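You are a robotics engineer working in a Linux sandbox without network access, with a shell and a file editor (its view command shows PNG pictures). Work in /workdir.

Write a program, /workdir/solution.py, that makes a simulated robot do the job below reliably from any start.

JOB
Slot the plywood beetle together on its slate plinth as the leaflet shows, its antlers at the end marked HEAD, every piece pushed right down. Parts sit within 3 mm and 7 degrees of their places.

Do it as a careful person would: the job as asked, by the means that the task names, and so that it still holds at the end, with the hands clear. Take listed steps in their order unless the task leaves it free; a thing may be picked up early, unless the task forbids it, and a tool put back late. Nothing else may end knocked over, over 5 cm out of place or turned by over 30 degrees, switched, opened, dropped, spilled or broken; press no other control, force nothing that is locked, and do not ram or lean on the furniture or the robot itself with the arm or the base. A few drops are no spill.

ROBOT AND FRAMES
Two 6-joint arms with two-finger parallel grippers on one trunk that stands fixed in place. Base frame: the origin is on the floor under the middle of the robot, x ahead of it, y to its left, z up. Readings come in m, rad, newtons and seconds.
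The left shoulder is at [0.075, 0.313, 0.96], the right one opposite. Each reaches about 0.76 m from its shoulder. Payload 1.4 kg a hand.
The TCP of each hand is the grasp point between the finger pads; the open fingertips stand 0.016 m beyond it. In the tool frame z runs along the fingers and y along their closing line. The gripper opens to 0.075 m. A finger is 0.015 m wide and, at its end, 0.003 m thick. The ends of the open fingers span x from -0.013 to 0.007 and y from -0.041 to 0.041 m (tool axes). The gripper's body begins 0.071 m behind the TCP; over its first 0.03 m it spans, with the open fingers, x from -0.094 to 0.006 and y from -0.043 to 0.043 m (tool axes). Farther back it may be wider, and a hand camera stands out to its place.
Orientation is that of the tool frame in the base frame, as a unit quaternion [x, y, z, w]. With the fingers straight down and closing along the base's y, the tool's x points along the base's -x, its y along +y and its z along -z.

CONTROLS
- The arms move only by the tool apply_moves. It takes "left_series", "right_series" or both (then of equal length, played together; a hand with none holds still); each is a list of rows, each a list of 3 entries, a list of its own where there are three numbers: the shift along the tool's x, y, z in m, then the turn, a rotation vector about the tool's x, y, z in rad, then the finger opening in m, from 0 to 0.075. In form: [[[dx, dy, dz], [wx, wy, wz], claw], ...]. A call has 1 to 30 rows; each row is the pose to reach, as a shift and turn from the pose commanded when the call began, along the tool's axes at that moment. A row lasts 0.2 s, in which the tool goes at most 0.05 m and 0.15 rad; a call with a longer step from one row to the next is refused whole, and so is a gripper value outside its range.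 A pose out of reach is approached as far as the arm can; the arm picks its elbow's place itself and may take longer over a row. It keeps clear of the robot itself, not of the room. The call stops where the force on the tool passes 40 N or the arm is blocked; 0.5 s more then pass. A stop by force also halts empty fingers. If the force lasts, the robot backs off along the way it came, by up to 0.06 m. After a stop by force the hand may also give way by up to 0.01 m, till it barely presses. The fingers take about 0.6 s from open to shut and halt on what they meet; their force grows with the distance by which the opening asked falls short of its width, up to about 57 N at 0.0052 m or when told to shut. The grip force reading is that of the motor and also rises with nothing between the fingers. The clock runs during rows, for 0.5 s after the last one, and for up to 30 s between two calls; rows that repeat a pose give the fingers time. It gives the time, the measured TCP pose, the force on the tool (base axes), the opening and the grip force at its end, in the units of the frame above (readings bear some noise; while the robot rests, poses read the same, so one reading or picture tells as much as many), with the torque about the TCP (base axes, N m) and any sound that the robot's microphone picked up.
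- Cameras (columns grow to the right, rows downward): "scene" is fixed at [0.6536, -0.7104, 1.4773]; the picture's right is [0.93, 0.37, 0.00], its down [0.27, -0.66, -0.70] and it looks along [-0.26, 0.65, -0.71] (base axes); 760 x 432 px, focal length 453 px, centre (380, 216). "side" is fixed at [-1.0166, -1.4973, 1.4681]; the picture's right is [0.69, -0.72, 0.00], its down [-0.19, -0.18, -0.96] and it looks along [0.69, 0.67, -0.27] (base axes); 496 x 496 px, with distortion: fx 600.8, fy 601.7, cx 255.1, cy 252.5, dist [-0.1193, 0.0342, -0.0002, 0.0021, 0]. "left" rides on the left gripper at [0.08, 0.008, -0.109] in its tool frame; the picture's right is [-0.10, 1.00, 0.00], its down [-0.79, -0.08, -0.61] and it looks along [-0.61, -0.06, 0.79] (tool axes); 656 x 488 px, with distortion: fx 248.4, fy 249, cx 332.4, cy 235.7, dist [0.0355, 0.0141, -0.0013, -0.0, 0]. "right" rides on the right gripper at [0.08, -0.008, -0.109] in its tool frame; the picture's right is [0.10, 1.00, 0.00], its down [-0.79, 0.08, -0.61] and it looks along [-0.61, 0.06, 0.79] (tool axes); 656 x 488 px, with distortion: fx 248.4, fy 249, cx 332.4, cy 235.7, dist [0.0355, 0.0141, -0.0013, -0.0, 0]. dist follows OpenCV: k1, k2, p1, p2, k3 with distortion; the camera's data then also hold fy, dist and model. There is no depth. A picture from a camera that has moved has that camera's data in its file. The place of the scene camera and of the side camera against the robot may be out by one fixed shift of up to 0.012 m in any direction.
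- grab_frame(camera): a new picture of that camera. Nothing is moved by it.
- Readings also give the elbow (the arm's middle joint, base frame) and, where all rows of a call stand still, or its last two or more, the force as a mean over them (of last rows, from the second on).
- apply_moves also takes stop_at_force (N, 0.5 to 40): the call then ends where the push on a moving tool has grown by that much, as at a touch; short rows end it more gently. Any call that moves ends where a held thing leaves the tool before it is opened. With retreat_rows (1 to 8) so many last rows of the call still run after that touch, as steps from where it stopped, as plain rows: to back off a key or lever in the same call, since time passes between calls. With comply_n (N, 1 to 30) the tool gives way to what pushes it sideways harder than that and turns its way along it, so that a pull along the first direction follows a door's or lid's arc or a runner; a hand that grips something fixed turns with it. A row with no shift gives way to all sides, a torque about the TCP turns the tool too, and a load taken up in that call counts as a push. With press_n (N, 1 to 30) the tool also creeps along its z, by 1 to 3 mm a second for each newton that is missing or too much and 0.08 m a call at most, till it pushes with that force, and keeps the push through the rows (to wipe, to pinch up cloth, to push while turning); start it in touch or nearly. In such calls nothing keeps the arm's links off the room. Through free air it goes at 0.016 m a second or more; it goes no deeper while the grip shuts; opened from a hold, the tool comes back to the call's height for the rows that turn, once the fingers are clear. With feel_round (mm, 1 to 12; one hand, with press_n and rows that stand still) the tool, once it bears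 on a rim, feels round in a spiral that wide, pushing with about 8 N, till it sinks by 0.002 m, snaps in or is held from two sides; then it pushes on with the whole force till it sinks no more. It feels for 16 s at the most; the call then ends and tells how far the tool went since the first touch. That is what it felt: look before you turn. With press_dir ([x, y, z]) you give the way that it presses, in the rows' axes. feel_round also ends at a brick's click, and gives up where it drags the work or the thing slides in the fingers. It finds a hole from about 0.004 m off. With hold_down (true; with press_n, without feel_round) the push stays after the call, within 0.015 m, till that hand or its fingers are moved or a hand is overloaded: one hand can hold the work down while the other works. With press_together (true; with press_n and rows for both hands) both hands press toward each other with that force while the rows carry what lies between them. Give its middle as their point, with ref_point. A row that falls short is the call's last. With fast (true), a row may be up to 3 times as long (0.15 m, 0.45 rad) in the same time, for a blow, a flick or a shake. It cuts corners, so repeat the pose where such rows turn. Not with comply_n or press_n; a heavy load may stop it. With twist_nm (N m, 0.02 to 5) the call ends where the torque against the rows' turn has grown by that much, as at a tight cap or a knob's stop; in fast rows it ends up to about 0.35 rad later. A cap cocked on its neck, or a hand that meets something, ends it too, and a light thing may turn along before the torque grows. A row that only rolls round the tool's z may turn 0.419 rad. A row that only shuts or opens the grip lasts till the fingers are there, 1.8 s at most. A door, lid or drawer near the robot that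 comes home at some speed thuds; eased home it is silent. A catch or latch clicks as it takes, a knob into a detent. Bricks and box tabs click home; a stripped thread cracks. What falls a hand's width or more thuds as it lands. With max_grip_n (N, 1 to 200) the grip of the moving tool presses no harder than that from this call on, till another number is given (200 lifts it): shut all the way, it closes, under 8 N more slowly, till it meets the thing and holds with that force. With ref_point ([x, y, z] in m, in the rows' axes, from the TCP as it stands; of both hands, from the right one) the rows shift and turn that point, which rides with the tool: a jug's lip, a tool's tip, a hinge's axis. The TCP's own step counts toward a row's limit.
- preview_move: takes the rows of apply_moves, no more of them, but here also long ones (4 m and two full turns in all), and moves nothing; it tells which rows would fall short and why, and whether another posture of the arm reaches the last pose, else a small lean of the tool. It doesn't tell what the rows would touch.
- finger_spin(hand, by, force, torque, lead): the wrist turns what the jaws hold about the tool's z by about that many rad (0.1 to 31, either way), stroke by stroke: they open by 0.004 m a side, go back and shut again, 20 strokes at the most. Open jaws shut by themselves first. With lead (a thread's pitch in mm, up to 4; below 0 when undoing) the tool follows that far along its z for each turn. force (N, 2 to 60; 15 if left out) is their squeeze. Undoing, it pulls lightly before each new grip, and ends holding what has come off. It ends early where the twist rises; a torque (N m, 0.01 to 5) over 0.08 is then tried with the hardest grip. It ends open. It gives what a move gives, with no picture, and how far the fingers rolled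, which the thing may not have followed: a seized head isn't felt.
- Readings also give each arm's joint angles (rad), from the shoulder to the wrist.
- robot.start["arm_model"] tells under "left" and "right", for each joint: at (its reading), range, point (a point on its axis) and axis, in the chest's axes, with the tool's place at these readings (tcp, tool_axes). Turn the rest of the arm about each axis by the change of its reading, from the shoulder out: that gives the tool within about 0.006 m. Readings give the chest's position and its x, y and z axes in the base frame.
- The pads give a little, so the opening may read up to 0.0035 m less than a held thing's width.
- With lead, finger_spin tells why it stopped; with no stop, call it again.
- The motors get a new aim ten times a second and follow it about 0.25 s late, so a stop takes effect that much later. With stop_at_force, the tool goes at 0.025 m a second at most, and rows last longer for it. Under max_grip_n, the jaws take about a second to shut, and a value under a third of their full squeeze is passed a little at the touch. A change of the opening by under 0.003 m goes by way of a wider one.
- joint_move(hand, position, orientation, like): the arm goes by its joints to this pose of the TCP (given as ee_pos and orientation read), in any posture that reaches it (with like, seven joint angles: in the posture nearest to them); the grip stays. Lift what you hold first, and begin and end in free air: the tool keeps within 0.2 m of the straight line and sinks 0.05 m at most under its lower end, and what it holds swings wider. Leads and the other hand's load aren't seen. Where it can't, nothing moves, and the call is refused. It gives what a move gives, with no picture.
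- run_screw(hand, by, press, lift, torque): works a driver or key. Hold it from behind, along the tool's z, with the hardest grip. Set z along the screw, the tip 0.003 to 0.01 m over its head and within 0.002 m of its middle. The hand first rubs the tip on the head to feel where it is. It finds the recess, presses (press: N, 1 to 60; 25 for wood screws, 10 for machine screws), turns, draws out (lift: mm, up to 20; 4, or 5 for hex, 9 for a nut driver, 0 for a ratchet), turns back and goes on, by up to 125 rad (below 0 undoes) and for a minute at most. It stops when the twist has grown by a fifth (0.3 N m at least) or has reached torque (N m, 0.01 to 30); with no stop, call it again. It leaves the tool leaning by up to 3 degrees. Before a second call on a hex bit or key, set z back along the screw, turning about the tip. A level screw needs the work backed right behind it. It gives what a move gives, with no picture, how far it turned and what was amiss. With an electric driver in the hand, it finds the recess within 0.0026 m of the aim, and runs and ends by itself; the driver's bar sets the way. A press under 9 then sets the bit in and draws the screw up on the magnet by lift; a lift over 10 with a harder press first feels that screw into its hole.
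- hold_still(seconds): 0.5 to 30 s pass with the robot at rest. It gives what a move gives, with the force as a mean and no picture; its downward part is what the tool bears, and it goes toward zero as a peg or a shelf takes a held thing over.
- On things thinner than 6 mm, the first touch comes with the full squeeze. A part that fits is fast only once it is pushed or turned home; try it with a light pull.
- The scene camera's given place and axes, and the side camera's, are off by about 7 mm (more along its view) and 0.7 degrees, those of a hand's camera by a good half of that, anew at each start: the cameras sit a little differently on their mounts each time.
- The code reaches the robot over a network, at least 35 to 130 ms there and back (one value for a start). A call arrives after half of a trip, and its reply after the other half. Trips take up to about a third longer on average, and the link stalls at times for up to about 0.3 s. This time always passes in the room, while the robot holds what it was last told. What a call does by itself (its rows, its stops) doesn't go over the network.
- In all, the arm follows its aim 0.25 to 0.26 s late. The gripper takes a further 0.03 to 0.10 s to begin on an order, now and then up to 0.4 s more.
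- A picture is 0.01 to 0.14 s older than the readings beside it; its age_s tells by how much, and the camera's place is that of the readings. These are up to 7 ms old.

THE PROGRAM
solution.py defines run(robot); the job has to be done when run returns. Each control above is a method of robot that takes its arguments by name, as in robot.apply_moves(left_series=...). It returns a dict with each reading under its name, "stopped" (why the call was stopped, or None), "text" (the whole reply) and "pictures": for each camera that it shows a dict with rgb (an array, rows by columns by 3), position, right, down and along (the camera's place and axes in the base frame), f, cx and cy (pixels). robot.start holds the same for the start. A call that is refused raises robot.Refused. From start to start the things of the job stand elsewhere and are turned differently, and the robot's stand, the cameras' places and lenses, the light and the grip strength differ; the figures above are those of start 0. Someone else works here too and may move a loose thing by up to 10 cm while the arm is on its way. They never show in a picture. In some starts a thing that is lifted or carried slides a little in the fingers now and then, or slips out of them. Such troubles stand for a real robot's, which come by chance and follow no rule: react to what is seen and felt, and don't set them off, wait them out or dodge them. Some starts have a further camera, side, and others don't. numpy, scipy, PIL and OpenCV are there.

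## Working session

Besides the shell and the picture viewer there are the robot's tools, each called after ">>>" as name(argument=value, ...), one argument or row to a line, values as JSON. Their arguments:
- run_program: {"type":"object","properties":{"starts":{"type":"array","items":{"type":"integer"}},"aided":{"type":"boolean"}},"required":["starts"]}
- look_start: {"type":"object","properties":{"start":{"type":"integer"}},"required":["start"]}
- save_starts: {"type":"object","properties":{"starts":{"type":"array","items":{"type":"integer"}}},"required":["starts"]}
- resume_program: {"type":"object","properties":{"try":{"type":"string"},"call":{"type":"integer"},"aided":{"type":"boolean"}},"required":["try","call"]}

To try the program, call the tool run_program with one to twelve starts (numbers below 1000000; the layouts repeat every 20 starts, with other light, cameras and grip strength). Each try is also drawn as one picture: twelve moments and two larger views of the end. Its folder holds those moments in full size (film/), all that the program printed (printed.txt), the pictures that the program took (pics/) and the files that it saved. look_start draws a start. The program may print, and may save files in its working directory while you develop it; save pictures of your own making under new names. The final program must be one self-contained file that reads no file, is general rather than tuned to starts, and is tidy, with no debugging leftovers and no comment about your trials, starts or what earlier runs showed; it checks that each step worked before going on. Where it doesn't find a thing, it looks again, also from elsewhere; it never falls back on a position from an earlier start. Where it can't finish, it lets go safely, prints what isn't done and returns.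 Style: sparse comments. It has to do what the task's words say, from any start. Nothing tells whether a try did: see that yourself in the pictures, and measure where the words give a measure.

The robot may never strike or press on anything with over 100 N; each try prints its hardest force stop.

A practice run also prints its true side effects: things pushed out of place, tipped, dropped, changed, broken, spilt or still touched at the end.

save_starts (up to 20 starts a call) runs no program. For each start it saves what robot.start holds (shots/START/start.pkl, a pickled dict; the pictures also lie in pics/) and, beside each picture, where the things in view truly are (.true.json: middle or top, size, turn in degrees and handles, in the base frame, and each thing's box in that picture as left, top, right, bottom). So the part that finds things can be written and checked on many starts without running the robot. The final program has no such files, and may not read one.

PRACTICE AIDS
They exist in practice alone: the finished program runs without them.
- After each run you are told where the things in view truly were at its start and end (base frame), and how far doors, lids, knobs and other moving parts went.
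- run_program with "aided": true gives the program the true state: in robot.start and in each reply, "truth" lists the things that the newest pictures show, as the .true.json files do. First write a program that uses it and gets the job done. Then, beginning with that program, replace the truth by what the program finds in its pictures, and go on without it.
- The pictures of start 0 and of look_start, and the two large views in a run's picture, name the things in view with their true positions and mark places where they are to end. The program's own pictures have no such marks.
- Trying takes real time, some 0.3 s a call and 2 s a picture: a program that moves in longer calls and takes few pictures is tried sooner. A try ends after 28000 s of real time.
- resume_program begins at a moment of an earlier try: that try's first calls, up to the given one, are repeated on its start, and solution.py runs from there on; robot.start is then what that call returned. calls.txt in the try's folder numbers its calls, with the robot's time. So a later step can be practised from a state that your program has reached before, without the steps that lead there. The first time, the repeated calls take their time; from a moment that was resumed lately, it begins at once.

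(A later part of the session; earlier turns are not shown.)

```bash
cd /workdir; for d in runs/039_*; do echo "== $d"; cat $d/printed.txt | cut -c1-200 | head -40; grep -ic -E "thud|left the tool|leaves the tool|slid" $d/calls.txt; done; ls runs/039_start517; head -5 runs/039_start517/calls.txt | cut -c1-300
```

```text
== runs/039_start517
The beetle is built, with every piece right down.
0
== runs/039_start521
The beetle is built, with every piece right down.
0
== runs/039_start522
The beetle is built, with every piece right down.
0
== runs/039_start523
The beetle is built, with every piece right down.
0
== runs/039_start525
The beetle is built, with every piece right down.
0
== runs/039_start527
The beetle is built, with every piece right down.
0
== runs/039_start528
The beetle is built, with every piece right down.
0
== runs/039_start532
The beetle is built, with every piece right down.
0
== runs/039_start536
The beetle is built, with every piece right down.
0
== runs/039_start537
The beetle is built, with every piece right down.
0
== runs/039_start539
The beetle is built, with every piece right down.
0
== runs/039_start544
The beetle is built, with every piece right down.
0
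calls.txt
film
film.png
pics
printed.txt
solution.py
1 0.9 s joint_move
2 3.5 s apply_moves
3 4.5 s hold_still
4 4.6 s grab_frame
5 10.8 s joint_move
```

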